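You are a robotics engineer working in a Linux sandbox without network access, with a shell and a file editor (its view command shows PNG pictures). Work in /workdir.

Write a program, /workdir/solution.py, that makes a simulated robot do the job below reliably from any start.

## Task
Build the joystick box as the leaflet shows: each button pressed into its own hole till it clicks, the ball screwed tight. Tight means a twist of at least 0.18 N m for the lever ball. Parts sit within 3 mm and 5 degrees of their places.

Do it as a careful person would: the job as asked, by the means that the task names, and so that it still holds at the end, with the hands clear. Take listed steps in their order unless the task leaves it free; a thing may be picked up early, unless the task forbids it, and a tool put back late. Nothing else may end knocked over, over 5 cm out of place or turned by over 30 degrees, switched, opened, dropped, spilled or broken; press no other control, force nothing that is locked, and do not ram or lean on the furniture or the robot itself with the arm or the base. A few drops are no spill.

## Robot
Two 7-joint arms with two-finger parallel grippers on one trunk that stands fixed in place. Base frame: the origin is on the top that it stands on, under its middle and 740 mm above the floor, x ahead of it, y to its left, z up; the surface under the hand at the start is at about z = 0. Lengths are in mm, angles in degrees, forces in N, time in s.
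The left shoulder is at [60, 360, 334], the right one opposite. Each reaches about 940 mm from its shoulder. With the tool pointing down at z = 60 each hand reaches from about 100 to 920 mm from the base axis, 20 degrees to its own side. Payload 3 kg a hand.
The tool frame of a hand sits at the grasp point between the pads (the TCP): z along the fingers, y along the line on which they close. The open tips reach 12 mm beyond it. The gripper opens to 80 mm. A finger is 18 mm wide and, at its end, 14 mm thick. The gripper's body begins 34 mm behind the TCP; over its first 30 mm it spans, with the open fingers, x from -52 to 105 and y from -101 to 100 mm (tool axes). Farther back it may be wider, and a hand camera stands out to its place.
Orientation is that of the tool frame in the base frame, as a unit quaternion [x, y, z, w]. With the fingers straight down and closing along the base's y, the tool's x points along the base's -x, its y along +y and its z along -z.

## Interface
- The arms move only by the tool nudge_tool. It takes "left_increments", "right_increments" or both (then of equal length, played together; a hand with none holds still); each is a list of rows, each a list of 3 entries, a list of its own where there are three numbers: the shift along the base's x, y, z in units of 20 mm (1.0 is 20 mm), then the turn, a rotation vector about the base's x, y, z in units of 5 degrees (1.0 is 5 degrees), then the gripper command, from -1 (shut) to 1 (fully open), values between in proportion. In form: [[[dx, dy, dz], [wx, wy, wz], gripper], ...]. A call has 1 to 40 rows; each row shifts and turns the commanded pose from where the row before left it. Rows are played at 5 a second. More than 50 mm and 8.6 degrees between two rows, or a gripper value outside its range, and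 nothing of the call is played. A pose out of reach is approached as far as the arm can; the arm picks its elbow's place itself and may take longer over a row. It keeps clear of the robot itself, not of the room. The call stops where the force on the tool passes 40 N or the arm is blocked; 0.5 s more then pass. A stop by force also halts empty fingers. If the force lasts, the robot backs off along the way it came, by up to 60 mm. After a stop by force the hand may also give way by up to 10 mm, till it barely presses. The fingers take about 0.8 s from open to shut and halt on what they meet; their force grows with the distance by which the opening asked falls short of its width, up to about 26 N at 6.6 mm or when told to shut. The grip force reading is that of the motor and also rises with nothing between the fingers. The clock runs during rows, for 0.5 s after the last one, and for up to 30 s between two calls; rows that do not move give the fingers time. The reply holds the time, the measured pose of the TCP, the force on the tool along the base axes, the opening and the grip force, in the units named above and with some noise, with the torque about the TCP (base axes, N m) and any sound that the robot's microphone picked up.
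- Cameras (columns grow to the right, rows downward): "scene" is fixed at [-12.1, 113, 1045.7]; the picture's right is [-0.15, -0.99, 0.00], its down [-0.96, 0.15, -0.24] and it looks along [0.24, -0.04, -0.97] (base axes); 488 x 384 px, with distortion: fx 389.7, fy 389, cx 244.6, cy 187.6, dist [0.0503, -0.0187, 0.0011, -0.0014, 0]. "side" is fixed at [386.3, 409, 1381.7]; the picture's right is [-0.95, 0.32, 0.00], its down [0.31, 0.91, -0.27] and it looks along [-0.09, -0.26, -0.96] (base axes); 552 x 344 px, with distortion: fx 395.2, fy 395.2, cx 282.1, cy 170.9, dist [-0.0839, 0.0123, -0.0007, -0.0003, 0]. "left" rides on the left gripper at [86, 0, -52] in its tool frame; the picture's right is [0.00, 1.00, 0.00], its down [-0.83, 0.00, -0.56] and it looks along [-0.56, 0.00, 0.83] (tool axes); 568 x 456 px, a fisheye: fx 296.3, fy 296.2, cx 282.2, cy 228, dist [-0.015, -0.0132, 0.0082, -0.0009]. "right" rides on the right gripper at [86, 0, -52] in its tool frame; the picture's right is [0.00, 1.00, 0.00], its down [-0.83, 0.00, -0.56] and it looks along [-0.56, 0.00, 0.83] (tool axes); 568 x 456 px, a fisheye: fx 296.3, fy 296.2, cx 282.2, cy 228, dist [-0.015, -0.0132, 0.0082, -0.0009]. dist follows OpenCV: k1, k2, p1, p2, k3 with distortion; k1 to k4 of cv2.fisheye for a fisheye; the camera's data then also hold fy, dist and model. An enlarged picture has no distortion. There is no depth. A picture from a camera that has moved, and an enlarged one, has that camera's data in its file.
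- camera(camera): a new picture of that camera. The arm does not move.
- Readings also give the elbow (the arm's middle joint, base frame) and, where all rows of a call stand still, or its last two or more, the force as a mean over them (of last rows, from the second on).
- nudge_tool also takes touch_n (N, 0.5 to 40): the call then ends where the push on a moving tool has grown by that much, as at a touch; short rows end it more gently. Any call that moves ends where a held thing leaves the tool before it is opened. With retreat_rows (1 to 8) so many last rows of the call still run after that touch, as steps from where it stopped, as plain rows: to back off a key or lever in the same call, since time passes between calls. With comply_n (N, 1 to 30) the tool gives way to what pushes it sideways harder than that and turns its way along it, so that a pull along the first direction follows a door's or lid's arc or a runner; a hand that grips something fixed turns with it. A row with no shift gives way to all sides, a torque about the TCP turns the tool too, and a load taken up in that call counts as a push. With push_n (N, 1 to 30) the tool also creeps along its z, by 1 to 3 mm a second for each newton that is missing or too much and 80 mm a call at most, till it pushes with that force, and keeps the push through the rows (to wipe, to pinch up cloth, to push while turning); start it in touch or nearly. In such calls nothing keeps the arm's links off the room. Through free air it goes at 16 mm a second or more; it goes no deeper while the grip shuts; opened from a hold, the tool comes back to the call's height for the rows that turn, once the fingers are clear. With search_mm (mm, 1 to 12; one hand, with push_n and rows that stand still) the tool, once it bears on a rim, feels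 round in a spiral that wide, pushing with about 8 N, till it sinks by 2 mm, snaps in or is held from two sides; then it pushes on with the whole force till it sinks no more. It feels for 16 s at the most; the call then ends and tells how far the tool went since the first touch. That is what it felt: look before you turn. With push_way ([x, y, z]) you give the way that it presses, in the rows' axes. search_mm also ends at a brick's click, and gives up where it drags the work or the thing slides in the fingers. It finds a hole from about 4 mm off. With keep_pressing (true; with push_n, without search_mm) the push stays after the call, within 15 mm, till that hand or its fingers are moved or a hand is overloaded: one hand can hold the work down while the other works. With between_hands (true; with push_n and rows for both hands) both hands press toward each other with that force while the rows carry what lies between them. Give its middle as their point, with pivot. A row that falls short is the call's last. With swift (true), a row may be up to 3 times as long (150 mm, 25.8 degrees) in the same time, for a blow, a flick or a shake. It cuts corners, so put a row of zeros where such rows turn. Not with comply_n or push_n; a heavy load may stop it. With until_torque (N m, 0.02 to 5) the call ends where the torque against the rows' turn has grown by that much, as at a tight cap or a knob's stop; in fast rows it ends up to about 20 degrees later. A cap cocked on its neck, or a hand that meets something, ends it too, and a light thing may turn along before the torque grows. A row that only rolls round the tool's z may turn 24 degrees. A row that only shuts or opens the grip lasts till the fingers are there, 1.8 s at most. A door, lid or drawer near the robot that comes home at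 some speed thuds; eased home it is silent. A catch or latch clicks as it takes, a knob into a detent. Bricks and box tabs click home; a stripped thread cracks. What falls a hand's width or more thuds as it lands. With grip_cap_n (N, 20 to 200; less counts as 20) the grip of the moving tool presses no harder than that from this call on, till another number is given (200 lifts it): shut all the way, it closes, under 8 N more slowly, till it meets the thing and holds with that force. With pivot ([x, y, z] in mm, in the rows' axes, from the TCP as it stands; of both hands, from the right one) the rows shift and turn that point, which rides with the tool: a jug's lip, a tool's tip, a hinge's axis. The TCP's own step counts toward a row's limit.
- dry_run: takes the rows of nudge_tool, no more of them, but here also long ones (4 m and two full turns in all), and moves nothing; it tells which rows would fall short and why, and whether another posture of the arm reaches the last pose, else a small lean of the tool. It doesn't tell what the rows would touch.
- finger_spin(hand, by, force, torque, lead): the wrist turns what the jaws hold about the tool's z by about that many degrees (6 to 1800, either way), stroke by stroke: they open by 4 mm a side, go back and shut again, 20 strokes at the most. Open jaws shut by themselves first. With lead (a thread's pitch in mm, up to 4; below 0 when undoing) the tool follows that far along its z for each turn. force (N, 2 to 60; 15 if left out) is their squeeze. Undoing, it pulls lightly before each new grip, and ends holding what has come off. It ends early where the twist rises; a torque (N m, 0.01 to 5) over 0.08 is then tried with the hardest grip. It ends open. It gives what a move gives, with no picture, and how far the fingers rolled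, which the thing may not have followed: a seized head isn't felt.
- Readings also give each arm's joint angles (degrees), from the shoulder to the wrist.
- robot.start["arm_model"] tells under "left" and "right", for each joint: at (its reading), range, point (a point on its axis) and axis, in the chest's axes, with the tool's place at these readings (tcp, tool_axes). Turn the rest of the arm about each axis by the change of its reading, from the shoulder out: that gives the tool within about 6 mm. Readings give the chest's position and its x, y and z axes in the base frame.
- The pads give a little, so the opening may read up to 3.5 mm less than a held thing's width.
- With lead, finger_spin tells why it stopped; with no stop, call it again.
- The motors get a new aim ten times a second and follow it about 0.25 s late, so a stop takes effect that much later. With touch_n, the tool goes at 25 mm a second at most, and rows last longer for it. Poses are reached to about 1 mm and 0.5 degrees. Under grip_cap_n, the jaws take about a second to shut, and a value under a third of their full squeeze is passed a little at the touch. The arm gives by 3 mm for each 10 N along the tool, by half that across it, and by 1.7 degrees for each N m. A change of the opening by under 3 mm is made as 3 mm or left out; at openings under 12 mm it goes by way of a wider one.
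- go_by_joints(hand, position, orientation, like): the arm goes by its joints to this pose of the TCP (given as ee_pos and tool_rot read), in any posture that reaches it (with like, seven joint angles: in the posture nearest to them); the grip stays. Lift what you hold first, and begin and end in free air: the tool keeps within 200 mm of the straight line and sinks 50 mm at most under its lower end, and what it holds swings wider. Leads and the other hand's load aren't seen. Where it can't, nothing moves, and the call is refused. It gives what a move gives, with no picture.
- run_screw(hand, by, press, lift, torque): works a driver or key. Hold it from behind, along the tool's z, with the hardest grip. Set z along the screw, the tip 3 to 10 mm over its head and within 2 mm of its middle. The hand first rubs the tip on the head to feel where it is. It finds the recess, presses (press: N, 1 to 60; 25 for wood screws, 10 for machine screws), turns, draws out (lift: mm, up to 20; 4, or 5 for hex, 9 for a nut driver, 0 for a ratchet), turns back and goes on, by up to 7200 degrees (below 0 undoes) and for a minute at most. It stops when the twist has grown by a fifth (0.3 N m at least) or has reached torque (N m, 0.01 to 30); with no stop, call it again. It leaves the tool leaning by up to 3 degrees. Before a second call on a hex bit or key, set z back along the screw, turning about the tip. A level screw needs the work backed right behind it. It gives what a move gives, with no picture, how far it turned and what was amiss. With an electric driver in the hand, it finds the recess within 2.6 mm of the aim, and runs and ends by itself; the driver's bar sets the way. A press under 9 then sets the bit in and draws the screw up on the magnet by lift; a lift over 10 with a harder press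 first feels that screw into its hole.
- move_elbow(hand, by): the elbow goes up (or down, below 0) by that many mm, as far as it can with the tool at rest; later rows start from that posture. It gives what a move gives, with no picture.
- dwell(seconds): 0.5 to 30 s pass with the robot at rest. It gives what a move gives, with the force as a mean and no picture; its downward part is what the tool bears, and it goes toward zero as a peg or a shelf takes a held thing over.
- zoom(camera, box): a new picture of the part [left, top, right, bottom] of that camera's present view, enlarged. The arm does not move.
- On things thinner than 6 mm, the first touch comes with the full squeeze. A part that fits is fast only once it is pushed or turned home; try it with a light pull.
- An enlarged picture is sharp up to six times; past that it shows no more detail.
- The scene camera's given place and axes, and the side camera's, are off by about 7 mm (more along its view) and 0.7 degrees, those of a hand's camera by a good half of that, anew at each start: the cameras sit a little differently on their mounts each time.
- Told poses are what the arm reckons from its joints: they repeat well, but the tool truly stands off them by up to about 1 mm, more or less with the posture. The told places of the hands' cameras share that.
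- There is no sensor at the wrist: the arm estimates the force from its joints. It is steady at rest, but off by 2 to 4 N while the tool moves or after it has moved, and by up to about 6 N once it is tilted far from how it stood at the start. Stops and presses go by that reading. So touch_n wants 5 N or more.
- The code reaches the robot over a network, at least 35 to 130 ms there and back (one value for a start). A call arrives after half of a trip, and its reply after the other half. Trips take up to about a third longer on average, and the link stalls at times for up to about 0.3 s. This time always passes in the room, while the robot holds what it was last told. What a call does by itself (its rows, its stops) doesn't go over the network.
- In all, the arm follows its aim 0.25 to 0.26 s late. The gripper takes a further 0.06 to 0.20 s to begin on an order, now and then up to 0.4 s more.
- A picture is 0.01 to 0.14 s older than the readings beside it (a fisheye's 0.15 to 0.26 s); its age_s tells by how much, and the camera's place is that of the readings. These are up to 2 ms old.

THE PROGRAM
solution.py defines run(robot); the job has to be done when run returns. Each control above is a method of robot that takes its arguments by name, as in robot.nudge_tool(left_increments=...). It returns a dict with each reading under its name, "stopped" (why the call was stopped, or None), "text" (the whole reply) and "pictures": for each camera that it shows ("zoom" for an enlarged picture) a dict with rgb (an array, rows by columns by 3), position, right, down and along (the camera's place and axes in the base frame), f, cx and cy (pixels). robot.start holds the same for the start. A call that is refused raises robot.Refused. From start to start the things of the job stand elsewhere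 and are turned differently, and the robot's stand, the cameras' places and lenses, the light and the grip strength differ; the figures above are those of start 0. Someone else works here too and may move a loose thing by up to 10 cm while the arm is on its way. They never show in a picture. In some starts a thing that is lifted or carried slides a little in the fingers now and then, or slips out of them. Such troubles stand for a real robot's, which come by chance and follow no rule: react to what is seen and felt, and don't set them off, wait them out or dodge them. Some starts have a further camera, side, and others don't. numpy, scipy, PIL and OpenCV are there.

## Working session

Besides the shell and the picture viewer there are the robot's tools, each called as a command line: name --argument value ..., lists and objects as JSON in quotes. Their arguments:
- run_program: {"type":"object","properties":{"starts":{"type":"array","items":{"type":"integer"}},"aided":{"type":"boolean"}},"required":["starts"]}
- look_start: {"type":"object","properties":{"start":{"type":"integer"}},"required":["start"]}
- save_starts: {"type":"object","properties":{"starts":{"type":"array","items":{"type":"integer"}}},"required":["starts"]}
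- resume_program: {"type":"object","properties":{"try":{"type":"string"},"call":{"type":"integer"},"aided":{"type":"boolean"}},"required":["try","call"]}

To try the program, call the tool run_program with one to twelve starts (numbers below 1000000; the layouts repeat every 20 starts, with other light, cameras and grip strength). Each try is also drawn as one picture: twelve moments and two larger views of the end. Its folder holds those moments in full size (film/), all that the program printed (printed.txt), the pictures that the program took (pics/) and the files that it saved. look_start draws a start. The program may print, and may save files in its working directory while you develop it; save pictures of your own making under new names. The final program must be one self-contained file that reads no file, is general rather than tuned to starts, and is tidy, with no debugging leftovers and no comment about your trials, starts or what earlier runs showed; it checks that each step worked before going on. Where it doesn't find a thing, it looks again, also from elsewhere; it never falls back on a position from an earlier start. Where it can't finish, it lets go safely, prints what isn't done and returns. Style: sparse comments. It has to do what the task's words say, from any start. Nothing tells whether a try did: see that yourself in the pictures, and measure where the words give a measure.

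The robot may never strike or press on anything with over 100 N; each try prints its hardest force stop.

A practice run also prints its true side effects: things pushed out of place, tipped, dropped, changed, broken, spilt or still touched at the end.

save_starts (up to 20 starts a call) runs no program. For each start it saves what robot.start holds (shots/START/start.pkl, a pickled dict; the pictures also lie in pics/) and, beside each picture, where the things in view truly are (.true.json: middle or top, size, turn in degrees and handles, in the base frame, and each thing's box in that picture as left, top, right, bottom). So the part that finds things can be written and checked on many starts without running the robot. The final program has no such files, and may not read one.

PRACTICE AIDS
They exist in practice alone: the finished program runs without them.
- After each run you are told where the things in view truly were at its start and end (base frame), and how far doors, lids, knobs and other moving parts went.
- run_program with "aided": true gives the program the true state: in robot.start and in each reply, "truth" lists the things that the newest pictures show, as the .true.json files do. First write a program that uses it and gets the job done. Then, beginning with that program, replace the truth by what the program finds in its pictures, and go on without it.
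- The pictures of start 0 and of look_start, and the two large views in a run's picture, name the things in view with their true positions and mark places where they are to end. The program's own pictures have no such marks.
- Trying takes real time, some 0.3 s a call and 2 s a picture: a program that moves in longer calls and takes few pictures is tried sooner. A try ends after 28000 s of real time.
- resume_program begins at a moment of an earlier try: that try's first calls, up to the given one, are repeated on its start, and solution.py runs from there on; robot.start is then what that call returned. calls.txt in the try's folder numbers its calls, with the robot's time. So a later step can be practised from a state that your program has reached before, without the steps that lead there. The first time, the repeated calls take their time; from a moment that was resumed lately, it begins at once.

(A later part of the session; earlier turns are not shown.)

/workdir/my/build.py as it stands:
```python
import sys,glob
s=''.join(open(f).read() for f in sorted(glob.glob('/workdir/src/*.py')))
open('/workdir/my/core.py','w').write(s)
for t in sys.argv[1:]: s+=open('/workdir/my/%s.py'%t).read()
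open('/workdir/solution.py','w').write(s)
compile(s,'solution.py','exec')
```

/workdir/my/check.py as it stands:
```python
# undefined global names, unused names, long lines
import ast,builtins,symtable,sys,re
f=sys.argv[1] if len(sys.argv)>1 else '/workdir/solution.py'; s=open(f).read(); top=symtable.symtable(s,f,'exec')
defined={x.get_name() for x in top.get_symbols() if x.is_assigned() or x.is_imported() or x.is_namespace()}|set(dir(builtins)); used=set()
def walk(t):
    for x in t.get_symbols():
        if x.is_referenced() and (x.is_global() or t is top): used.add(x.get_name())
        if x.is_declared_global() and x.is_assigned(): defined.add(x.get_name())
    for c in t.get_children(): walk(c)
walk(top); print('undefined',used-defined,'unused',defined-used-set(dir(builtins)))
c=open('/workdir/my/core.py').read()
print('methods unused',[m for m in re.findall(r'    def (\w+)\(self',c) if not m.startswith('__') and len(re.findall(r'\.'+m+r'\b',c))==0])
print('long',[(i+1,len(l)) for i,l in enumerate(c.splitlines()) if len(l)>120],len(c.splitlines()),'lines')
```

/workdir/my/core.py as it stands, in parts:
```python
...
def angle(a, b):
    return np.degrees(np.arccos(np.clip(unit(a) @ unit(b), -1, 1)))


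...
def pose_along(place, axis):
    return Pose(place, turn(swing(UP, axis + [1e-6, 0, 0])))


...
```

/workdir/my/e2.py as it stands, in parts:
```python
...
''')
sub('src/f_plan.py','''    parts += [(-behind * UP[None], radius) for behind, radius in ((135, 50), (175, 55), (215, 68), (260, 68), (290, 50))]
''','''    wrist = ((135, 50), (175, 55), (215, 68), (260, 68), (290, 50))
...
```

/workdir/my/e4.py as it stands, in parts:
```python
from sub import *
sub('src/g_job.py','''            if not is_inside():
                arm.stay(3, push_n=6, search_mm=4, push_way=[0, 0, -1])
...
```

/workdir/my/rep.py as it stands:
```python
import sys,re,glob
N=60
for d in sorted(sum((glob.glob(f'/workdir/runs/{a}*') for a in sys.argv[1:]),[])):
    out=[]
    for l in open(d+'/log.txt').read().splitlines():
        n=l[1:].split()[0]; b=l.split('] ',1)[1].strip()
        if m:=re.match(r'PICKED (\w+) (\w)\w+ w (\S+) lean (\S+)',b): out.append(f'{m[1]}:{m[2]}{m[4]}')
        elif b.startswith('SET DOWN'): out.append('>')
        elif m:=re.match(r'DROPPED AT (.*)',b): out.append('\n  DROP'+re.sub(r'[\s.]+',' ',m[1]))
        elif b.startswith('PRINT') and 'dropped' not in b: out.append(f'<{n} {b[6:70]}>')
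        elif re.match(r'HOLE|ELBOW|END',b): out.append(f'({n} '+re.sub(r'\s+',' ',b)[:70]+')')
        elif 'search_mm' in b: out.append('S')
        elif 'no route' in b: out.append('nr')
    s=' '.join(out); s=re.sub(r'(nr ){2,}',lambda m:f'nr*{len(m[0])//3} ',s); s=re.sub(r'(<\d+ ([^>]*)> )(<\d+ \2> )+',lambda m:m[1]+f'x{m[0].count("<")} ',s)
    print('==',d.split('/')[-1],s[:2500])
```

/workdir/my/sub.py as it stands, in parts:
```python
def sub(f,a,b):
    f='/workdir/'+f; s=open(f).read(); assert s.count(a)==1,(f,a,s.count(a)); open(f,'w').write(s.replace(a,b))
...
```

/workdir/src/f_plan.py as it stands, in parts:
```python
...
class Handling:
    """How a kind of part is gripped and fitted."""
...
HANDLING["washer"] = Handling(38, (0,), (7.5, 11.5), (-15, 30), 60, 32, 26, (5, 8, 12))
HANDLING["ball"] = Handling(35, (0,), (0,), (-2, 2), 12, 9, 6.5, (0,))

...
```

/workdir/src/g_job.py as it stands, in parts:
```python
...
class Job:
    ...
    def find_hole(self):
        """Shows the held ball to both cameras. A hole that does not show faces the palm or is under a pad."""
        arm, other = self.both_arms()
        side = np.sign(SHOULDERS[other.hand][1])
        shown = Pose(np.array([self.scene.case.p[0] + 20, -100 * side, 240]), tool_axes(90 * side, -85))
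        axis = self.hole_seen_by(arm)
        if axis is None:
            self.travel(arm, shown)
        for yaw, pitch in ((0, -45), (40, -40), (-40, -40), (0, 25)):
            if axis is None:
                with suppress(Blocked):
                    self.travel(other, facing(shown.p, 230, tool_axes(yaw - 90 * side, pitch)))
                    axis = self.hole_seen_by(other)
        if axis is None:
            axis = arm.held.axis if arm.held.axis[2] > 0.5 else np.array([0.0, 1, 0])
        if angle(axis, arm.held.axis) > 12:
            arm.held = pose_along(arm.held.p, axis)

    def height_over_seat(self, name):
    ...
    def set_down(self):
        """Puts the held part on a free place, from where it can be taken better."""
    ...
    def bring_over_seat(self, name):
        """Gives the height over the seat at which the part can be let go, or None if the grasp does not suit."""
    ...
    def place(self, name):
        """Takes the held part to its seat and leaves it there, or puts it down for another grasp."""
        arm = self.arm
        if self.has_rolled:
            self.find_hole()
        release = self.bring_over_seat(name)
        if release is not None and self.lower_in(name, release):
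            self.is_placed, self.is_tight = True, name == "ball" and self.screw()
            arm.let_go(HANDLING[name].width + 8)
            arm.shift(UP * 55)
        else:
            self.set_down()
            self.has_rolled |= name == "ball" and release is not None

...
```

run_program --starts '[613,601,622,624,625,627,634,636,637,638]' --aided true

```text
start 613: the program ran to its end; ended at 972 s after 792 calls; force stops 0; side effects: none; picture: runs/035_start613/film.png
truly, at the start (base frame, mm): shaft sleeve middle [510.0, 174.0, 25.0], turned -12.0 degrees; dust washer middle [325.0, 211.0, 22.0], turned 90.0 degrees; large red arcade button middle [199.0, -288.0, 16.0], turned -94.0 degrees; large yellow arcade button middle [350.0, -435.0, 16.0], turned -38.0 degrees; large green arcade button middle [252.0, -172.0, 24.0], turned -67.0 degrees; large blue arcade button middle [381.0, -345.0, 24.0], turned -86.0 degrees; large white arcade button middle [295.0, -364.0, 24.0], turned -103.0 degrees; large orange arcade button middle [510.0, -269.0, 24.0], turned 153.0 degrees; small teal arcade button middle [409.0, -238.0, 24.0], turned 103.0 degrees; small purple arcade button middle [506.0, -117.0, 24.0], turned -30.0 degrees; lever ball middle [354.0, 373.0, 26.0], turned 90.0 degrees; joystick box leaflet middle [649.0, 61.0, 133.0], turned -91.0 degrees; joystick case middle [385.0, -15.0, 55.0], turned -90.0 degrees; grey project board middle [375.0, -15.0, 5.0], turned -90.0 degrees; peg rest middle [325.0, 245.0, 17.0], turned -90.0 degrees
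truly, at the end (base frame, mm): shaft sleeve middle [375.0, 72.0, 75.0], turned -48.0 degrees; dust washer middle [375.0, 72.0, 60.0], turned 135.0 degrees; large red arcade button middle [391.0, -19.0, 54.0], turned -2.0 degrees; large yellow arcade button middle [403.0, -61.0, 54.0], turned -38.0 degrees; large green arcade button middle [399.0, -103.0, 54.0], turned -69.0 degrees; large blue arcade button middle [347.0, -19.0, 54.0], turned -123.0 degrees; large white arcade button middle [359.0, -61.0, 54.0], turned -18.0 degrees; large orange arcade button middle [355.0, -103.0, 54.0], turned 139.0 degrees; small teal arcade button middle [445.0, 29.0, 54.0], turned 115.0 degrees; small purple arcade button middle [445.0, -11.0, 54.0], turned 17.0 degrees; lever ball middle [374.0, 73.0, 107.0], turned 78.0 degrees

start 601: the program ran to its end; ended at 1005 s after 817 calls; force stops 0; side effects: none; picture: runs/035_start601/film.png
truly, at the start (base frame, mm): shaft sleeve middle [516.0, 91.0, 25.0], turned 170.0 degrees; dust washer middle [325.0, 311.0, 22.0], turned 90.0 degrees; large red arcade button middle [210.0, -262.0, 15.0], turned 150.0 degrees; large yellow arcade button middle [440.0, -162.0, 24.0], turned -165.0 degrees; large green arcade button middle [177.0, 11.0, 15.0], turned 27.0 degrees; large blue arcade button middle [433.0, -342.0, 16.0], turned -168.0 degrees; large white arcade button middle [227.0, -206.0, 24.0], turned 78.0 degrees; large orange arcade button middle [257.0, -345.0, 16.0], turned -166.0 degrees; small teal arcade button middle [314.0, -171.0, 24.0], turned 160.0 degrees; small purple arcade button middle [512.0, 16.0, 24.0], turned -107.0 degrees; lever ball middle [363.0, 412.0, 26.0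], turned -70.0 degrees; joystick box leaflet middle [648.0, 114.0, 133.0], turned -92.0 degrees; joystick case middle [385.0, 85.0, 55.0], turned -90.0 degrees; grey project board middle [375.0, 85.0, 5.0], turned -90.0 degrees; peg rest middle [325.0, 345.0, 17.0], turned -90.0 degrees
truly, at the end (base frame, mm): shaft sleeve middle [374.0, 172.0, 75.0], turned 148.0 degrees; dust washer middle [374.0, 172.0, 60.0], turned 78.0 degrees; large red arcade button middle [390.0, 80.0, 54.0], turned 154.0 degrees; large yellow arcade button middle [402.0, 38.0, 54.0], turned -156.0 degrees; large green arcade button middle [398.0, -4.0, 54.0], turned 33.0 degrees; large blue arcade button middle [346.0, 80.0, 54.0], turned -35.0 degrees; large white arcade button middle [358.0, 38.0, 54.0], turned 165.0 degrees; large orange arcade button middle [354.0, -4.0, 54.0], turned -90.0 degrees; small teal arcade button middle [444.0, 128.0, 54.0], turned 165.0 degrees; small purple arcade button middle [444.0, 88.0, 54.0], turned -148.0 degrees; lever ball middle [374.0, 172.0, 107.0], turned -88.0 degrees
the white part slipped out of the fingers

start 622: the program ran to its end; ended at 803 s after 643 calls; force stops 0; side effects: none; picture: runs/035_start622/film.png
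truly, at the start (base frame, mm): shaft sleeve middle [492.0, 142.0, 25.0], turned -13.0 degrees; dust washer middle [325.0, 311.0, 22.0], turned 90.0 degrees; large red arcade button middle [138.0, -215.0, 15.0], turned 88.0 degrees; large yellow arcade button middle [484.0, -222.0, 24.0], turned 144.0 degrees; large green arcade button middle [183.0, 151.0, 15.0], turned -155.0 degrees; large blue arcade button middle [383.0, -243.0, 24.0], turned -16.0 degrees; large white arcade button middle [229.0, -127.0, 24.0], turned 19.0 degrees; large orange arcade button middle [331.0, -392.0, 15.0], turned -38.0 degrees; small teal arcade button middle [349.0, -100.0, 24.0], turned -21.0 degrees; small purple arcade button middle [508.0, -119.0, 24.0], turned -158.0 degrees; lever ball middle [370.0, 455.0, 26.0], turned 135.0 degrees; joystick box leaflet middle [647.0, 78.0, 133.0], turned -90.0 degrees; peg rest middle [325.0, 345.0, 17.0], turned -90.0 degrees; joystick case middle [385.0, 85.0, 55.0], turned -90.0 degrees; grey project board middle [375.0, 85.0, 5.0], turned -90.0 degrees
truly, at the end (base frame, mm): shaft sleeve middle [372.0, 171.0, 75.0], turned -52.0 degrees; dust washer middle [372.0, 170.0, 60.0], turned 89.0 degrees; large red arcade button middle [389.0, 79.0, 54.0], turned 109.0 degrees; large yellow arcade button middle [402.0, 37.0, 54.0], turned 158.0 degrees; large green arcade button middle [398.0, -5.0, 54.0], turned 167.0 degrees; large blue arcade button middle [345.0, 79.0, 54.0], turned -24.0 degrees; large white arcade button middle [358.0, 37.0, 54.0], turned 90.0 degrees; large orange arcade button middle [354.0, -5.0, 54.0], turned -87.0 degrees; small teal arcade button middle [443.0, 128.0, 54.0], turned -14.0 degrees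; small purple arcade button middle [443.0, 88.0, 54.0], turned -133.0 degrees; lever ball middle [372.0, 171.0, 107.0], turned 97.0 degrees

start 624: the program ran to its end; ended at 811 s after 674 calls; force stops 1, the hardest at 40 N; side effects: none; picture: runs/035_start624/film.png
truly, at the start (base frame, mm): shaft sleeve middle [434.0, 355.0, 25.0], turned 110.0 degrees; dust washer middle [275.0, 361.0, 22.0], turned 90.0 degrees; large red arcade button middle [248.0, -225.0, 24.0], turned -15.0 degrees; large yellow arcade button middle [442.0, -101.0, 24.0], turned 140.0 degrees; large green arcade button middle [197.0, 5.0, 24.0], turned -168.0 degrees; large blue arcade button middle [367.0, -185.0, 24.0], turned -64.0 degrees; large white arcade button middle [145.0, -215.0, 15.0], turned 167.0 degrees; large orange arcade button middle [352.0, -244.0, 24.0], turned 178.0 degrees; small teal arcade button middle [446.0, -177.0, 24.0], turned 38.0 degrees; small purple arcade button middle [377.0, -49.0, 24.0], turned -45.0 degrees; lever ball middle [298.0, 477.0, 26.0], turned -163.0 degrees; joystick box leaflet middle [593.0, 160.0, 133.0], turned -91.0 degrees; peg rest middle [275.0, 395.0, 17.0], turned -90.0 degrees; joystick case middle [335.0, 135.0, 55.0], turned -90.0 degrees; grey project board middle [325.0, 135.0, 5.0], turned -90.0 degrees
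truly, at the end (base frame, mm): shaft sleeve middle [323.0, 222.0, 75.0], turned 177.0 degrees; dust washer middle [323.0, 222.0, 60.0], turned -19.0 degrees; large red arcade button middle [339.0, 130.0, 54.0], turned -20.0 degrees; large yellow arcade button middle [352.0, 89.0, 54.0], turned 145.0 degrees; large green arcade button middle [348.0, 47.0, 54.0], turned -164.0 degrees; large blue arcade button middle [295.0, 130.0, 54.0], turned -109.0 degrees; large white arcade button middle [308.0, 88.0, 54.0], turned -90.0 degrees; large orange arcade button middle [304.0, 46.0, 54.0], turned 148.0 degrees; small teal arcade button middle [393.0, 179.0, 54.0], turned 39.0 degrees; small purple arcade button middle [393.0, 139.0, 54.0], turned -45.0 degrees; lever ball middle [323.0, 222.0, 107.0], turned 97.0 degrees

start 625: the program ran to its end; ended at 1098 s after 846 calls; force stops 0; side effects: none; picture: runs/035_start625/film.png
truly, at the start (base frame, mm): shaft sleeve middle [459.0, 311.0, 25.0], turned 154.0 degrees; dust washer middle [325.0, 311.0, 22.0], turned 90.0 degrees; large red arcade button middle [194.0, -145.0, 16.0], turned 57.0 degrees; large yellow arcade button middle [440.0, -343.0, 16.0], turned -172.0 degrees; large green arcade button middle [210.0, -26.0, 19.0], turned 100.0 degrees; large blue arcade button middle [466.0, -179.0, 24.0], turned -169.0 degrees; large white arcade button middle [231.0, -271.0, 24.0], turned -82.0 degrees; large orange arcade button middle [459.0, -243.0, 24.0], turned -26.0 degrees; small teal arcade button middle [520.0, -197.0, 24.0], turned -86.0 degrees; small purple arcade button middle [454.0, -103.0, 24.0], turned 81.0 degrees; lever ball middle [490.0, 361.0, 26.0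], turned -60.0 degrees; joystick box leaflet middle [646.0, 88.0, 133.0], turned -91.0 degrees; peg rest middle [325.0, 345.0, 17.0], turned -90.0 degrees; joystick case middle [385.0, 85.0, 55.0], turned -90.0 degrees; grey project board middle [375.0, 85.0, 5.0], turned -90.0 degrees
truly, at the end (base frame, mm): shaft sleeve middle [373.0, 171.0, 75.0], turned 152.0 degrees; dust washer middle [373.0, 171.0, 60.0], turned -15.0 degrees; large red arcade button middle [388.0, 79.0, 54.0], turned 164.0 degrees; large yellow arcade button middle [401.0, 37.0, 54.0], turned 130.0 degrees; large green arcade button middle [397.0, -5.0, 54.0], turned 175.0 degrees; large blue arcade button middle [344.0, 79.0, 54.0], turned 138.0 degrees; large white arcade button middle [357.0, 37.0, 54.0], turned -11.0 degrees; large orange arcade button middle [353.0, -5.0, 54.0], turned -38.0 degrees; small teal arcade button middle [442.0, 127.0, 54.0], turned -42.0 degrees; small purple arcade button middle [442.0, 87.0, 54.0], turned 81.0 degrees; lever ball middle [372.0, 171.0, 107.0], turned -99.0 degrees
the red part slipped out of the fingers
the washer part slipped out of the fingers

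start 627: the program ran to its end; ended at 977 s after 756 calls; force stops 0; side effects: none; picture: runs/035_start627/film.png
truly, at the start (base frame, mm): shaft sleeve middle [480.0, 247.0, 25.0], turned -84.0 degrees; dust washer middle [325.0, 311.0, 22.0], turned 90.0 degrees; large red arcade button middle [194.0, -152.0, 16.0], turned -108.0 degrees; large yellow arcade button middle [283.0, -342.0, 15.0], turned 109.0 degrees; large green arcade button middle [235.0, 178.0, 24.0], turned -65.0 degrees; large blue arcade button middle [405.0, -232.0, 24.0], turned -5.0 degrees; large white arcade button middle [195.0, -259.0, 16.0], turned -105.0 degrees; large orange arcade button middle [353.0, -196.0, 24.0], turned 109.0 degrees; small teal arcade button middle [338.0, -340.0, 15.0], turned -40.0 degrees; small purple arcade button middle [487.0, -117.0, 24.0], turned 47.0 degrees; lever ball middle [365.0, 451.0, 26.0], turned -131.0 degrees; joystick box leaflet middle [641.0, 95.0, 133.0], turned -90.0 degrees; peg rest middle [325.0, 345.0, 17.0], turned -90.0 degrees; joystick case middle [385.0, 85.0, 55.0], turned -90.0 degrees; grey project board middle [375.0, 85.0, 5.0], turned -90.0 degrees
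truly, at the end (base frame, mm): shaft sleeve middle [374.0, 173.0, 75.0], turned -53.0 degrees; dust washer middle [374.0, 172.0, 60.0], turned 79.0 degrees; large red arcade button middle [390.0, 81.0, 54.0], turned -51.0 degrees; large yellow arcade button middle [402.0, 39.0, 54.0], turned 139.0 degrees; large green arcade button middle [398.0, -3.0, 54.0], turned -83.0 degrees; large blue arcade button middle [346.0, 81.0, 54.0], turned 50.0 degrees; large white arcade button middle [358.0, 39.0, 54.0], turned -48.0 degrees; large orange arcade button middle [354.0, -3.0, 54.0], turned 81.0 degrees; small teal arcade button middle [444.0, 129.0, 54.0], turned -12.0 degrees; small purple arcade button middle [444.0, 89.0, 54.0], turned 56.0 degrees; lever ball middle [374.0, 173.0, 107.0], turned -171.0 degrees
the white part is no longer where it was seen

start 634: the program ran to its end; ended at 1102 s after 911 calls; force stops 0; side effects: none; picture: runs/035_start634/film.png
truly, at the start (base frame, mm): shaft sleeve middle [464.0, 206.0, 25.0], turned 114.0 degrees; dust washer middle [275.0, 311.0, 22.0], turned 90.0 degrees; large red arcade button middle [148.0, -269.0, 16.0], turned -53.0 degrees; large yellow arcade button middle [446.0, -216.0, 24.0], turned 131.0 degrees; large green arcade button middle [185.0, 72.0, 24.0], turned -92.0 degrees; large blue arcade button middle [278.0, -209.0, 24.0], turned 14.0 degrees; large white arcade button middle [67.0, -170.0, 15.0], turned 139.0 degrees; large orange arcade button middle [345.0, -257.0, 24.0], turned 22.0 degrees; small teal arcade button middle [242.0, -353.0, 13.0], turned 42.0 degrees; small purple arcade button middle [437.0, -143.0, 24.0], turned 167.0 degrees;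 lever ball middle [290.0, 436.0, 26.0], turned 65.0 degrees; joystick box leaflet middle [589.0, 99.0, 133.0], turned -90.0 degrees; joystick case middle [335.0, 85.0, 55.0], turned -90.0 degrees; grey project board middle [325.0, 85.0, 5.0], turned -90.0 degrees; peg rest middle [275.0, 345.0, 17.0], turned -90.0 degrees
truly, at the end (base frame, mm): shaft sleeve middle [323.0, 172.0, 75.0], turned 65.0 degrees; dust washer middle [324.0, 172.0, 60.0], turned 123.0 degrees; large red arcade button middle [340.0, 80.0, 54.0], turned 48.0 degrees; large yellow arcade button middle [352.0, 38.0, 54.0], turned 124.0 degrees; large green arcade button middle [348.0, -4.0, 54.0], turned -131.0 degrees; large blue arcade button middle [296.0, 80.0, 54.0], turned -20.0 degrees; large white arcade button middle [308.0, 38.0, 54.0], turned 96.0 degrees; large orange arcade button middle [304.0, -4.0, 54.0], turned 0.0 degrees; small teal arcade button middle [393.0, 128.0, 54.0], turned 130.0 degrees; small purple arcade button middle [394.0, 88.0, 54.0], turned 173.0 degrees; lever ball middle [323.0, 172.0, 107.0], turned 81.0 degrees
the red part slipped out of the fingers

start 636: the program ran to its end; ended at 951 s after 715 calls; force stops 0; side effects: none; picture: runs/035_start636/film.png
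truly, at the start (base frame, mm): shaft sleeve middle [510.0, 241.0, 25.0], turned -38.0 degrees; dust washer middle [325.0, 361.0, 22.0], turned 90.0 degrees; large red arcade button middle [196.0, -208.0, 16.0], turned 93.0 degrees; large yellow arcade button middle [468.0, -208.0, 24.0], turned -120.0 degrees; large green arcade button middle [234.0, 8.0, 24.0], turned -76.0 degrees; large blue arcade button middle [389.0, -247.0, 24.0], turned 29.0 degrees; large white arcade button middle [281.0, -168.0, 24.0], turned -9.0 degrees; large orange arcade button middle [194.0, -250.0, 16.0], turned 166.0 degrees; small teal arcade button middle [403.0, -95.0, 24.0], turned 14.0 degrees; small purple arcade button middle [456.0, -54.0, 24.0], turned -107.0 degrees; lever ball middle [493.0, 367.0, 26.0], turned -7.0 degrees; joystick box leaflet middle [646.0, 139.0, 133.0], turned -90.0 degrees; joystick case middle [385.0, 135.0, 55.0], turned -90.0 degrees
truly, at the end (base frame, mm): shaft sleeve middle [374.0, 219.0, 75.0], turned -71.0 degrees; dust washer middle [374.0, 219.0, 60.0], turned 89.0 degrees; large red arcade button middle [390.0, 127.0, 54.0], turned -29.0 degrees; large yellow arcade button middle [403.0, 86.0, 54.0], turned -127.0 degrees; large green arcade button middle [399.0, 44.0, 54.0], turned -60.0 degrees; large blue arcade button middle [346.0, 127.0, 54.0], turned -13.0 degrees; large white arcade button middle [359.0, 85.0, 54.0], turned 56.0 degrees; large orange arcade button middle [355.0, 43.0, 54.0], turned -108.0 degrees; small teal arcade button middle [444.0, 176.0, 54.0], turned 18.0 degrees; small purple arcade button middle [444.0, 136.0, 54.0], turned -100.0 degrees; lever ball middle [374.0, 219.0, 107.0], turned -26.0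 degrees

start 637: the program ran to its end; ended at 902 s after 702 calls; force stops 0; side effects: none; picture: runs/035_start637/film.png
truly, at the start (base frame, mm): shaft sleeve middle [470.0, 207.0, 25.0], turned 86.0 degrees; dust washer middle [275.0, 261.0, 22.0], turned 90.0 degrees; large red arcade button middle [110.0, -211.0, 15.0], turned 70.0 degrees; large yellow arcade button middle [384.0, -218.0, 24.0], turned 104.0 degrees; large green arcade button middle [154.0, 14.0, 16.0], turned 108.0 degrees; large blue arcade button middle [411.0, -296.0, 24.0], turned -50.0 degrees; large white arcade button middle [258.0, -300.0, 24.0], turned -36.0 degrees; large orange arcade button middle [264.0, -155.0, 24.0], turned 36.0 degrees; small teal arcade button middle [473.0, -247.0, 24.0], turned -64.0 degrees; small purple arcade button middle [461.0, -180.0, 24.0], turned 38.0 degrees; lever ball middle [353.0, 370.0, 26.0], turned -131.0 degrees; joystick box leaflet middle [602.0, 51.0, 133.0], turned -89.0 degrees; joystick case middle [335.0, 35.0, 55.0], turned -90.0 degrees; grey project board middle [325.0, 35.0, 5.0], turned -90.0 degrees
truly, at the end (base frame, mm): shaft sleeve middle [324.0, 122.0, 75.0], turned 57.0 degrees; dust washer middle [324.0, 123.0, 60.0], turned 89.0 degrees; large red arcade button middle [340.0, 30.0, 54.0], turned 90.0 degrees; large yellow arcade button middle [352.0, -12.0, 54.0], turned 101.0 degrees; large green arcade button middle [348.0, -54.0, 54.0], turned -117.0 degrees; large blue arcade button middle [296.0, 30.0, 54.0], turned -88.0 degrees; large white arcade button middle [308.0, -12.0, 54.0], turned 31.0 degrees; large orange arcade button middle [304.0, -54.0, 54.0], turned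 16.0 degrees; small teal arcade button middle [394.0, 78.0, 54.0], turned -54.0 degrees; small purple arcade button middle [394.0, 38.0, 54.0], turned 38.0 degrees; lever ball middle [324.0, 122.0, 107.0], turned -153.0 degrees

start 638: the program ran to its end; ended at 1421 s after 1160 calls; force stops 0; side effects: none; picture: runs/035_start638/film.png
truly, at the start (base frame, mm): shaft sleeve middle [490.0, 352.0, 25.0], turned 161.0 degrees; dust washer middle [325.0, 361.0, 22.0], turned 90.0 degrees; large red arcade button middle [276.0, -169.0, 24.0], turned 33.0 degrees; large yellow arcade button middle [218.0, -289.0, 15.0], turned 135.0 degrees; large green arcade button middle [116.0, 60.0, 15.0], turned 12.0 degrees; large blue arcade button middle [519.0, -154.0, 24.0], turned -102.0 degrees; large white arcade button middle [139.0, -238.0, 15.0], turned -27.0 degrees; large orange arcade button middle [379.0, -198.0, 24.0], turned 7.0 degrees; small teal arcade button middle [337.0, -107.0, 24.0], turned 119.0 degrees; small purple arcade button middle [412.0, -71.0, 24.0], turned -31.0 degrees; lever ball middle [456.0, 426.0, 26.0], turned -146.0 degrees; joystick box leaflet middle [653.0, 118.0, 133.0], turned -90.0 degrees; joystick case middle [385.0, 135.0, 55.0], turned -90.0 degrees; peg rest middle [325.0, 395.0, 17.0], turned -90.0 degrees; grey project board middle [375.0, 135.0, 5.0], turned -90.0 degrees
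truly, at the end (base frame, mm): shaft sleeve middle [375.0, 224.0, 75.0], turned 158.0 degrees; dust washer middle [374.0, 224.0, 60.0], turned 90.0 degrees; large red arcade button middle [391.0, 131.0, 54.0], turned 30.0 degrees; large yellow arcade button middle [403.0, 89.0, 54.0], turned 173.0 degrees; large green arcade button middle [399.0, 47.0, 54.0], turned -54.0 degrees; large blue arcade button middle [347.0, 131.0, 54.0], turned -39.0 degrees; large white arcade button middle [359.0, 89.0, 54.0], turned 49.0 degrees; large orange arcade button middle [355.0, 47.0, 54.0], turned -27.0 degrees; small teal arcade button middle [445.0, 179.0, 54.0], turned 121.0 degrees; small purple arcade button middle [445.0, 139.0, 54.0], turned -26.0 degrees; lever ball middle [375.0, 223.0, 107.0], turned -149.0 degrees
the ball part slipped out of the fingers
the ball part is no longer where it was seen
the ball part is not in its place
```

```bash
cd /workdir && cp -r src my/src_ctx8; python3 my/rep.py 035_start638 035_start624 | cut -c1-1100; grep -n -B5 -A6 "passed 40\|over 40\|force on the tool" runs/035_start624/log.txt | cut -c1-210 | head -30; echo; grep -n -B12 "ball part is not in its place" runs/035_start638/log.txt | sed "s/'by'.*1.0}//" | cut -c1-200; grep -h "held" runs/035*/log.txt | tail -0
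```

```text
== 035_start624 teal:r0 purple:r-0 red:l-0 yellow:l0 green:l-0 blue:l0 white:l0 orange:l-0 sleeve:r-10 washer:r5 S ball:l15 > ball:r-0 (674 END 11 cpu 68 mem 239)
== 035_start638 teal:r0 purple:r0 red:l0 yellow:l0 green:l25 blue:l-0 white:l-15 orange:l-0 sleeve:l-0 S washer:r5 S ball:l0 <594 the ball part slipped out of the fingers> ball:l-109 (626 HOLE [-9.5 -0. 3.2] tilt 158 158) > <655 the ball part is no longer where it was seen> ball:l145 (733 HOLE [5.7 0. 8.2] tilt 130 129) > ball:l80 (795 HOLE [ 9.9 -1.4 0.6] tilt 172 171) > ball:l0 (844 HOLE [ 0. 0. -10.] tilt 85 90) S <880 the ball part is not in its place> ball:r165 (975 HOLE [2.6 0. 9.6] tilt 110 109) > ball:r115 (1051 HOLE [9. 0. 4.3] tilt 160 167) > ball:r50 (1106 HOLE [ 7.6 0. -6.4] tilt 135 128) > ball:r0 (1160 END 11 cpu 126 mem 308)
109-[385 392]   over seat 2.639667800018202 0.81 true [ 0.1 -0.4  0.6] 0
110-[392 396]     settled [ 0.1 -0.2  0. ] aim [0. 0. 0.] rot [ 0.1 -0.2 -0.2]
111-[393 397]      nudge_tool {'touch_n': 6} [296.1, 131.2, 82.6] F [-0.5, 1.2, 1.6] w 0.0 None stopped in row 6 (left hand): TOUCH; the commanded p []
112-[394 399]      nudge_tool {'touch_n': 30} [296.3, 131.1, 82.3] F [-3.5, 4.1, 13.6] w 0.0 None  []
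113-[395 401]      nudge_tool {'touch_n': 30} [296.3, 131.0, 82.2] F [-5.0, 5.6, 19.6] w 0.0 None  []
114:[396 402]      nudge_tool {'touch_n': 30} [296.1, 131.2, 81.4] F [-0.1, 1.2, 1.2] w 0.0 snap stopped in row 4 (left hand): the force on the tool passed its limit at 40 N (th []
115-[409 411]   examine white like [ 145.3 -214.9   15. ] tilt 0 sup 0.81 err [0.3 0.1 0. ] 0
116-[411 415]      nudge_tool {'touch_n': 10} [144.9, -215.3, 28.3] F [-1.1, 1.5, 1.3] w 45.5 None  []
117-[411 415]     settled [-0.4 -0.4  0.3] aim [0. 0. 0.] rot [ 0.1 -0.1  0.1]
118-[414 420] PICKED white left w 32.7 lean 0 q [ 54.1  29.7  27.1 119.7 -22.7  35.6 -50.8]
119-[423 427]   held [ 0.5 -0.  13.3] -> [ 0.8 -0.1 12.3] lean 0.1 -> 0.4 sup 0.77 err [-0.7  0.2  0.9] tilt 0.4 0
120-[423 427]   case [335.9 134.9  59.1] -0.3 sup 0.90 err [-0.1 -0.1]

212-[860 960]      nudge_tool {'touch_n': 7} [374.4, 223.0, 117.2] F [0.1, 0.4, -1.2] w 33.2 None stopped in row 3 (left hand): TOUCH; the commanded p []
213-[861 960]   held [0.5 0.2 0.6] -> [0.9 0.1 0.2] lean 0.2 -> 0.2 sup 0.87 err [-0.7 -0.1  0. ] tilt 0.3 12
214-[862 968]      nudge_tool {'push_n': 6, 'search_mm': 4, 'push_way': [0, 0, -1]} [375.5, 222.6, 113.0] F [-0.8, 0.3, 0.1] w 33.2 None stopped in row 3 (left hand): it sank and bears again, or is he
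215-[863 968]   held [0.9 0.1 0.2] -> [1.2 0.1 0.1] lean 0.2 -> 0.2 sup 0.85 err [-0.7  0.7 -0.1] tilt 1.1 10
216-[864 991]      finger_spin {'hand': 'left',  [373.7, 222.7, 110.6] F [0.8, -0.3, -1.0] w 5.3 None the grip shut on nothing [140.0]
217-[867 994]   over seat None 0.15 true [-48.3  13.6 -30.5] 180
218-[871 996]   case [385.1 135.4  59. ] -0.2 sup 0.90 err [-0.9  0.4]
219-[872 996]   over seat None 0.22 true [-48.4  13.6 -30.5] 180
220-[875 1000]   case [385.7 134.8  58.7] -0.1 sup 0.88 err [-0.3 -0.2]
221-[876 1000]   over seat None 0.25 true [-48.9  14.2 -30.2] 180
222-[879 1006]   case [385.4 135.4  58.8] -0.1 sup 0.87 err [-0.6  0.4]
223-[880 1006]   over seat None 0.24 true [-48.6  13.5 -30.3] 180
224:[880 1006] PRINT the ball part is not in its place
```

```bash
cd /workdir && sed -n '150,215p' runs/035_start638/log.txt | grep "examine\|PICKED\|HOLE\|SET DOWN\|PRINT" | cut -c1-150; echo; for f in runs/030*/log.txt runs/029*/log.txt runs/033*/log.txt runs/035*/log.txt; do grep "HOLE" $f | awk '{print $(NF-1), $NF}' ; done | tr '\n' ';'
```

```text
[544 578]   examine washer like [324.7 361.1  22. ] tilt 0 sup 0.84 err [-0.3  0.1  0. ] 0
[549 588] PICKED washer right w 36.1 lean 5 q [ 68.9  62.5   3.3  53.8  -6.   67.9 -30.1]
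[585 630]   examine ball like [455.1 426.   25.6] tilt 0 sup 0.96 err [-0.9 -0.  -0.4] 0
[590 639] PICKED ball left w 33.0 lean 0 q [ -9.1   5.7  -0.4 155.9  -0.3  18.6 -46.7]
[594 640] PRINT the ball part slipped out of the fingers
[604 650]   examine ball  [393.5 389.4  25.5] tilt 158 sup 0.80 err [0.5 0.4 0.5] 158
[620 665]   examine ball like [392.8 389.2  26.6] tilt 158 sup 0.90 err [-0.2  0.2  1.6] 158
[625 674] PICKED ball left w 33.4 lean -109 q [ -1.5  27.7  -4.4 123.    3.   78.9  -0.3]
[626 674] HOLE [-9.5 -0.   3.2] tilt 158 158
[640 699] SET DOWN [459.9 460.   93.1]
[655 710]   examine ball like [466.  434.3  25.9] tilt 84 sup 0.04 err [-23.   26.3   0.9] 158
[655 710]   examine ball  [465.9 434.3  25.9] tilt 0 sup 0.09 err [-23.1  26.3   0.9] 158
[655 710] PRINT the ball part is no longer where it was seen
[662 718]   examine ball  [489.9 407.4  25.9] tilt 0 sup 0.84 err [ 0.9 -0.6  0.9] 158
[675 730]   examine ball like [488.3 407.7  26.7] tilt 157 sup 0.94 err [-0.7 -0.3  1.7] 158
[692 742]   examine ball like [488.5 407.5  26.4] tilt 157 sup 0.86 err [-0.5 -0.5  1.4] 158
[697 751] PICKED ball left w 33.4 lean 145 q [ 35.9  11.3 -32.3 156.8  38.6   2.9 -18.9]
[733 789] HOLE [5.7 0.  8.2] tilt 130 129
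[760 833] SET DOWN [499.7 390.8  68.1]
[776 845]   examine ball like [478.1 440.7  26.1] tilt 95 sup 0.87 err [ 0.1 -1.3  1.1] 107
[781 854] PICKED ball left w 33.0 lean 80 q [ -12.     8.5    0.1  151.4   43.7   20.7 -113.4]
[795 869] HOLE [ 9.9 -1.4  0.6] tilt 172 171
[818 905] SET DOWN [499.6 477.7  68.3]
[827 914]   examine ball like [473.8 438.4  25.8] tilt 44 sup 0.91 err [-0.2  0.4 -0.2] 40
[832 924] PICKED ball left w 33.4 lean 0 q [  0.4  12.2   4.4 150.4 -85.   43.7 -25. ]
[844 942] HOLE [  0.   0. -10.] tilt 85 90

126 127;90 118;90 114;90 113;90 119;158 158;165 169;55 57;90 86;90 122;131 129;172 171;157 156;135 133;90 110;104 107;104 107;85 83;175 133;90 125;175 175;141 141;103 100;122 123;105 23;105 15;105 27;105 73;105 15;105 145;143 143;105 101;105 21;105 19;44 45;105 20;105 15;46 45;105 15;105 15;105 23;105 27;105 44;105 45;105 48;67 68;105 52;56 58;105 6;90 124;90 118;90 119;157 158;50 50;158 158;130 129;172 171;85 90;110 109;160 167;135 128;
```

```bash
cd /workdir && for f in runs/030*/log.txt runs/033*613/log.txt runs/035*638/log.txt; do echo $f; grep "examine ball like\|PICKED ball\|HOLE" $f | sed 's/examine ball like \[[^]]*\]/E/; s/sup.*\] /true /; s/ q \[.*//; s/PICKED ball//; s/^\[[0-9 ]*\]//; s/ w [0-9.]*//' | tr -s ' ' | tr '\n' ';' | cut -c1-1000; echo; done
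```

```text
runs/030_start502/log.txt
 E tilt 0 true 0; left lean -0; E tilt 133 true 133; left lean 133; HOLE [ 5.4 -5. 6.8] tilt 126 127; E tilt 162 true 158; E tilt 156 true 158; left lean 155; HOLE [ 0. 10. 0.] tilt 90 118; E tilt 157 true 158; E tilt 152 true 158; left lean 155; HOLE [ 0. 10. 0.] tilt 90 114; E tilt 158 true 158; E tilt 156 true 158; left lean 160; HOLE [ 0. 10. 0.] tilt 90 113; E tilt 159 true 158; E tilt 155 true 158; left lean 150; HOLE [ 0. 10. 0.] tilt 90 119; E tilt 157 true 158; E tilt 158 true 158; left lean -127; HOLE [-7.5 2.8 6. ] tilt 158 158; E tilt 103 true 107; left lean 80; HOLE [ 9.9 0. -1.7] tilt 165 169; E tilt 30 true 58; left lean 0; HOLE [-5.1 1.3 -8.5] tilt 55 57; E tilt 0 true 0; left lean -0;

runs/030_start506/log.txt
 E tilt 0 true 0; left lean -0; E tilt 0 true 107; right lean -0; HOLE [ 0. 10. 0.] tilt 90 86; E tilt 90 true 107; E tilt 0 true 107; right lean 0; HOLE [ 0. 10. 0.] tilt 90 122; E tilt 90 true 107; right lean 105; HOLE [ 6.2 -6.4 4.6] tilt 131 129; E tilt 80 true 107; right lean 60; HOLE [10. -0.9 -0.1] tilt 172 171; E tilt 40 true 40; E tilt 0 true 85; right lean -0; HOLE [ 9.3 -3.5 -0.7] tilt 157 156; E tilt 41 true 40; right lean 50; HOLE [ 7.6 0. -6.4] tilt 135 133; E tilt 0 true 0; right lean 0;

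runs/030_start511/log.txt
 E tilt 0 true 0; left lean -0; E tilt 0 true 107; left lean -0; HOLE [ 0. 10. 0.] tilt 90 110; E tilt 90 true 107; E tilt 105 true 107; E tilt 104 true 107; left lean -94; HOLE [-7.3 6.8 0.8] tilt 104 107; E tilt 76 true 107; left lean -35; HOLE [-8.9 -0.3 -4.6] tilt 104 107; E tilt 38 true 40; left lean 0; HOLE [ 0. 0. -10.] tilt 85 83;

runs/030_start515/log.txt
 E tilt 0 true 0; left lean 50; E tilt 0 true 133; left lean 0; HOLE [-0.7 0.5 10. ] tilt 175 133; E tilt 134 true 107; left lean 130; HOLE [ 0. 10. 0.] tilt 90 125; E tilt 107 true 107; E tilt 107 true 107; left lean 100; HOLE [9.9 0. 1.7] tilt 175 175; E tilt 50 true 59; left lean 50; HOLE [ 8.3 2.2 -5.2] tilt 141 141; E tilt 15 true 0; left lean -0; HOLE [ 3.2 0.1 -9.5] tilt 103 100; E tilt 0 true 0; left lean 0;

runs/030_start517/log.txt
 E tilt 0 true 0; right lean -0; E tilt 0 true 58; E tilt 0 true 40; left lean 0; HOLE [ 6.1 -1.8 -7.7] tilt 122 123; E tilt 0 true 0; left lean 0;

runs/030_start518/log.txt

runs/033_start613/log.txt
 E tilt 0 true 0; right lean 0; E tilt 156 true 158; right lean 149; HOLE [ 0. 10. 0.] tilt 90 124; E tilt 159 true 158; E tilt 156 true 158; right lean 155; HOLE [ 0. 10. 0.] tilt 90 118; E tilt 158 true 158; E tilt 157 true 158; right lean 155; HOLE [ 0. 10. 0.] tilt 90 119; E tilt 158 true 158; E tilt 158 true 158; right lean -110; HOLE [-9.4 -0. 3.4] tilt 157 158; E tilt 85 true 85; right lean -35; HOLE [-5.7 0. -8.2] tilt 50 50; E tilt 0 true 0; right lean -0;

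runs/035_start638/log.txt
 E tilt 0 true 0; left lean 0; E tilt 158 true 158; left lean -109; HOLE [-9.5 -0. 3.2] tilt 158 158; E tilt 84 true 158; E tilt 157 true 158; E tilt 157 true 158; left lean 145; HOLE [5.7 0. 8.2] tilt 130 129; E tilt 95 true 107; left lean 80; HOLE [ 9.9 -1.4 0.6] tilt 172 171; E tilt 44 true 40; left lean 0; HOLE [ 0. 0. -10.] tilt 85 90; E tilt 180 true 180; E tilt 178 true 180; right lean 165; HOLE [2.6 0. 9.6] tilt 110 109; E tilt 115 true 107; right lean 115; HOLE [9. 0. 4.3] tilt 160 167; E tilt 65 true 59; right lean 50; HOLE [ 7.6 0. -6.4] tilt 135 128; E tilt 0 true 0; right lean 0;
```

```bash
cd /workdir/my && cat > e5.py <<'E'
from sub import *
sub('src/g_job.py','''        if angle(axis, arm.held.axis) > 12:
            arm.held = pose_along(arm.held.p, axis)
''','''        arm.held = pose_along(arm.held.p, axis)
''')
sub('src/g_job.py','''        if self.has_rolled:
            self.find_hole()
        release = self.bring_over_seat(name)
''','''        if self.has_rolled:  # only a ball that has stood on its foot is straight enough for the thread
            self.find_hole()
            return self.set_down()
        release = self.bring_over_seat(name)
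''')
sub('src/f_plan.py','Handling(35, (0,), (0,), (-2, 2), 12, 9,','Handling(35, (0,), (0,), (-2, 2), 16, 9,')
E
python3 e5.py && cd .. && python3 my/build.py log drop && python3 my/check.py; cat my/drop.py
```

```text
undefined set() unused {'button', 'collections'}
methods unused []
long [] 1772 lines


# ---------------- development only: lets each part fall once, somewhere on its way ----------------
import zlib
_travel = Arm.travel; DROPPED = set(); ATTEMPTS = 9
def travel(a, route, goal):
    rng = np.random.default_rng([zlib.crc32(RB.start['pictures']['right']['rgb'].tobytes()), len(DROPPED)])
    if a.holds and a.holds not in DROPPED and a.holds in WHICH:
        n = a.holds; DROPPED.add(n)
        fine = np.vstack([a.chain.paced(x, y, 22) for x, y in zip(route, route[1:])]); k = int(np.clip(rng.uniform(FROM, 1.0) * len(fine), 4, len(fine) - 1))
        leg = np.cumsum([len(a.chain.paced(x, y, 22)) for x, y in zip(route, route[1:])]).searchsorted(k - 3, 'right')
        _travel(a, np.vstack([route[:leg + 1], fine[k - 4]]), a.chain.poses(fine[k - 4][None])[0])
        P = a.chain.poses(fine[k - 3:k + 1])
        if n == 'ball':
            tw = np.r_[0, 0, 0, a.aim.R[:, 1] * rng.choice([-35, 35])]; a.move(a.aim.nudged(tw)); P = [p.nudged(tw) for p in P]
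        rows = a.rows(P); R = list(rows.values())[0]
        for r in R[1:]: r[2] = (a.width + 9) / 40 - 1
        a.read(RB.nudge_tool(**rows)); a.aim = a.pose; L('DROP', n, a.pose.p); a.holds = None; a.shift(UP * 25); a.grip(0); RB.dwell(seconds=3); RB.camera(camera='scene'); RB.camera(camera=a.hand); L('DROPPED AT', *TR(n))
        raise Trouble(f'dropped {n}')
    return _travel(a, route, goal)
Arm.travel = travel
def work(s):
    s.set_up()
    for name in STEPS[FIRST:]:
        s.is_placed, s.was_held, s.tried = False, False, []
        for _ in range(ATTEMPTS):
            try: s.fit(name)
            except (Trouble, s.robot.Refused) as trouble: L('PRINT', trouble); s.is_stale = True
            if name in s.scene.fitted: break
        else:
            print('GAVE UP', name)
            if s.arm.holds: s.withdraw()
Job.work = work
WHICH, FROM = ['ball'], 0.15
FIRST = 8
ATTEMPTS = 12
```

```bash
cd /workdir && sed -i "s/^WHICH, FROM = .*/WHICH, FROM = STEPS, 0.1/; s/^FIRST = 8/FIRST = 0/" my/drop.py && python3 my/build.py log drop && python3 my/check.py && tail -4 solution.py
```

```text
undefined set() unused {'button', 'collections'}
methods unused []
long [] 1772 lines
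Job.work = work
WHICH, FROM = STEPS, 0.1
FIRST = 0
ATTEMPTS = 12
```

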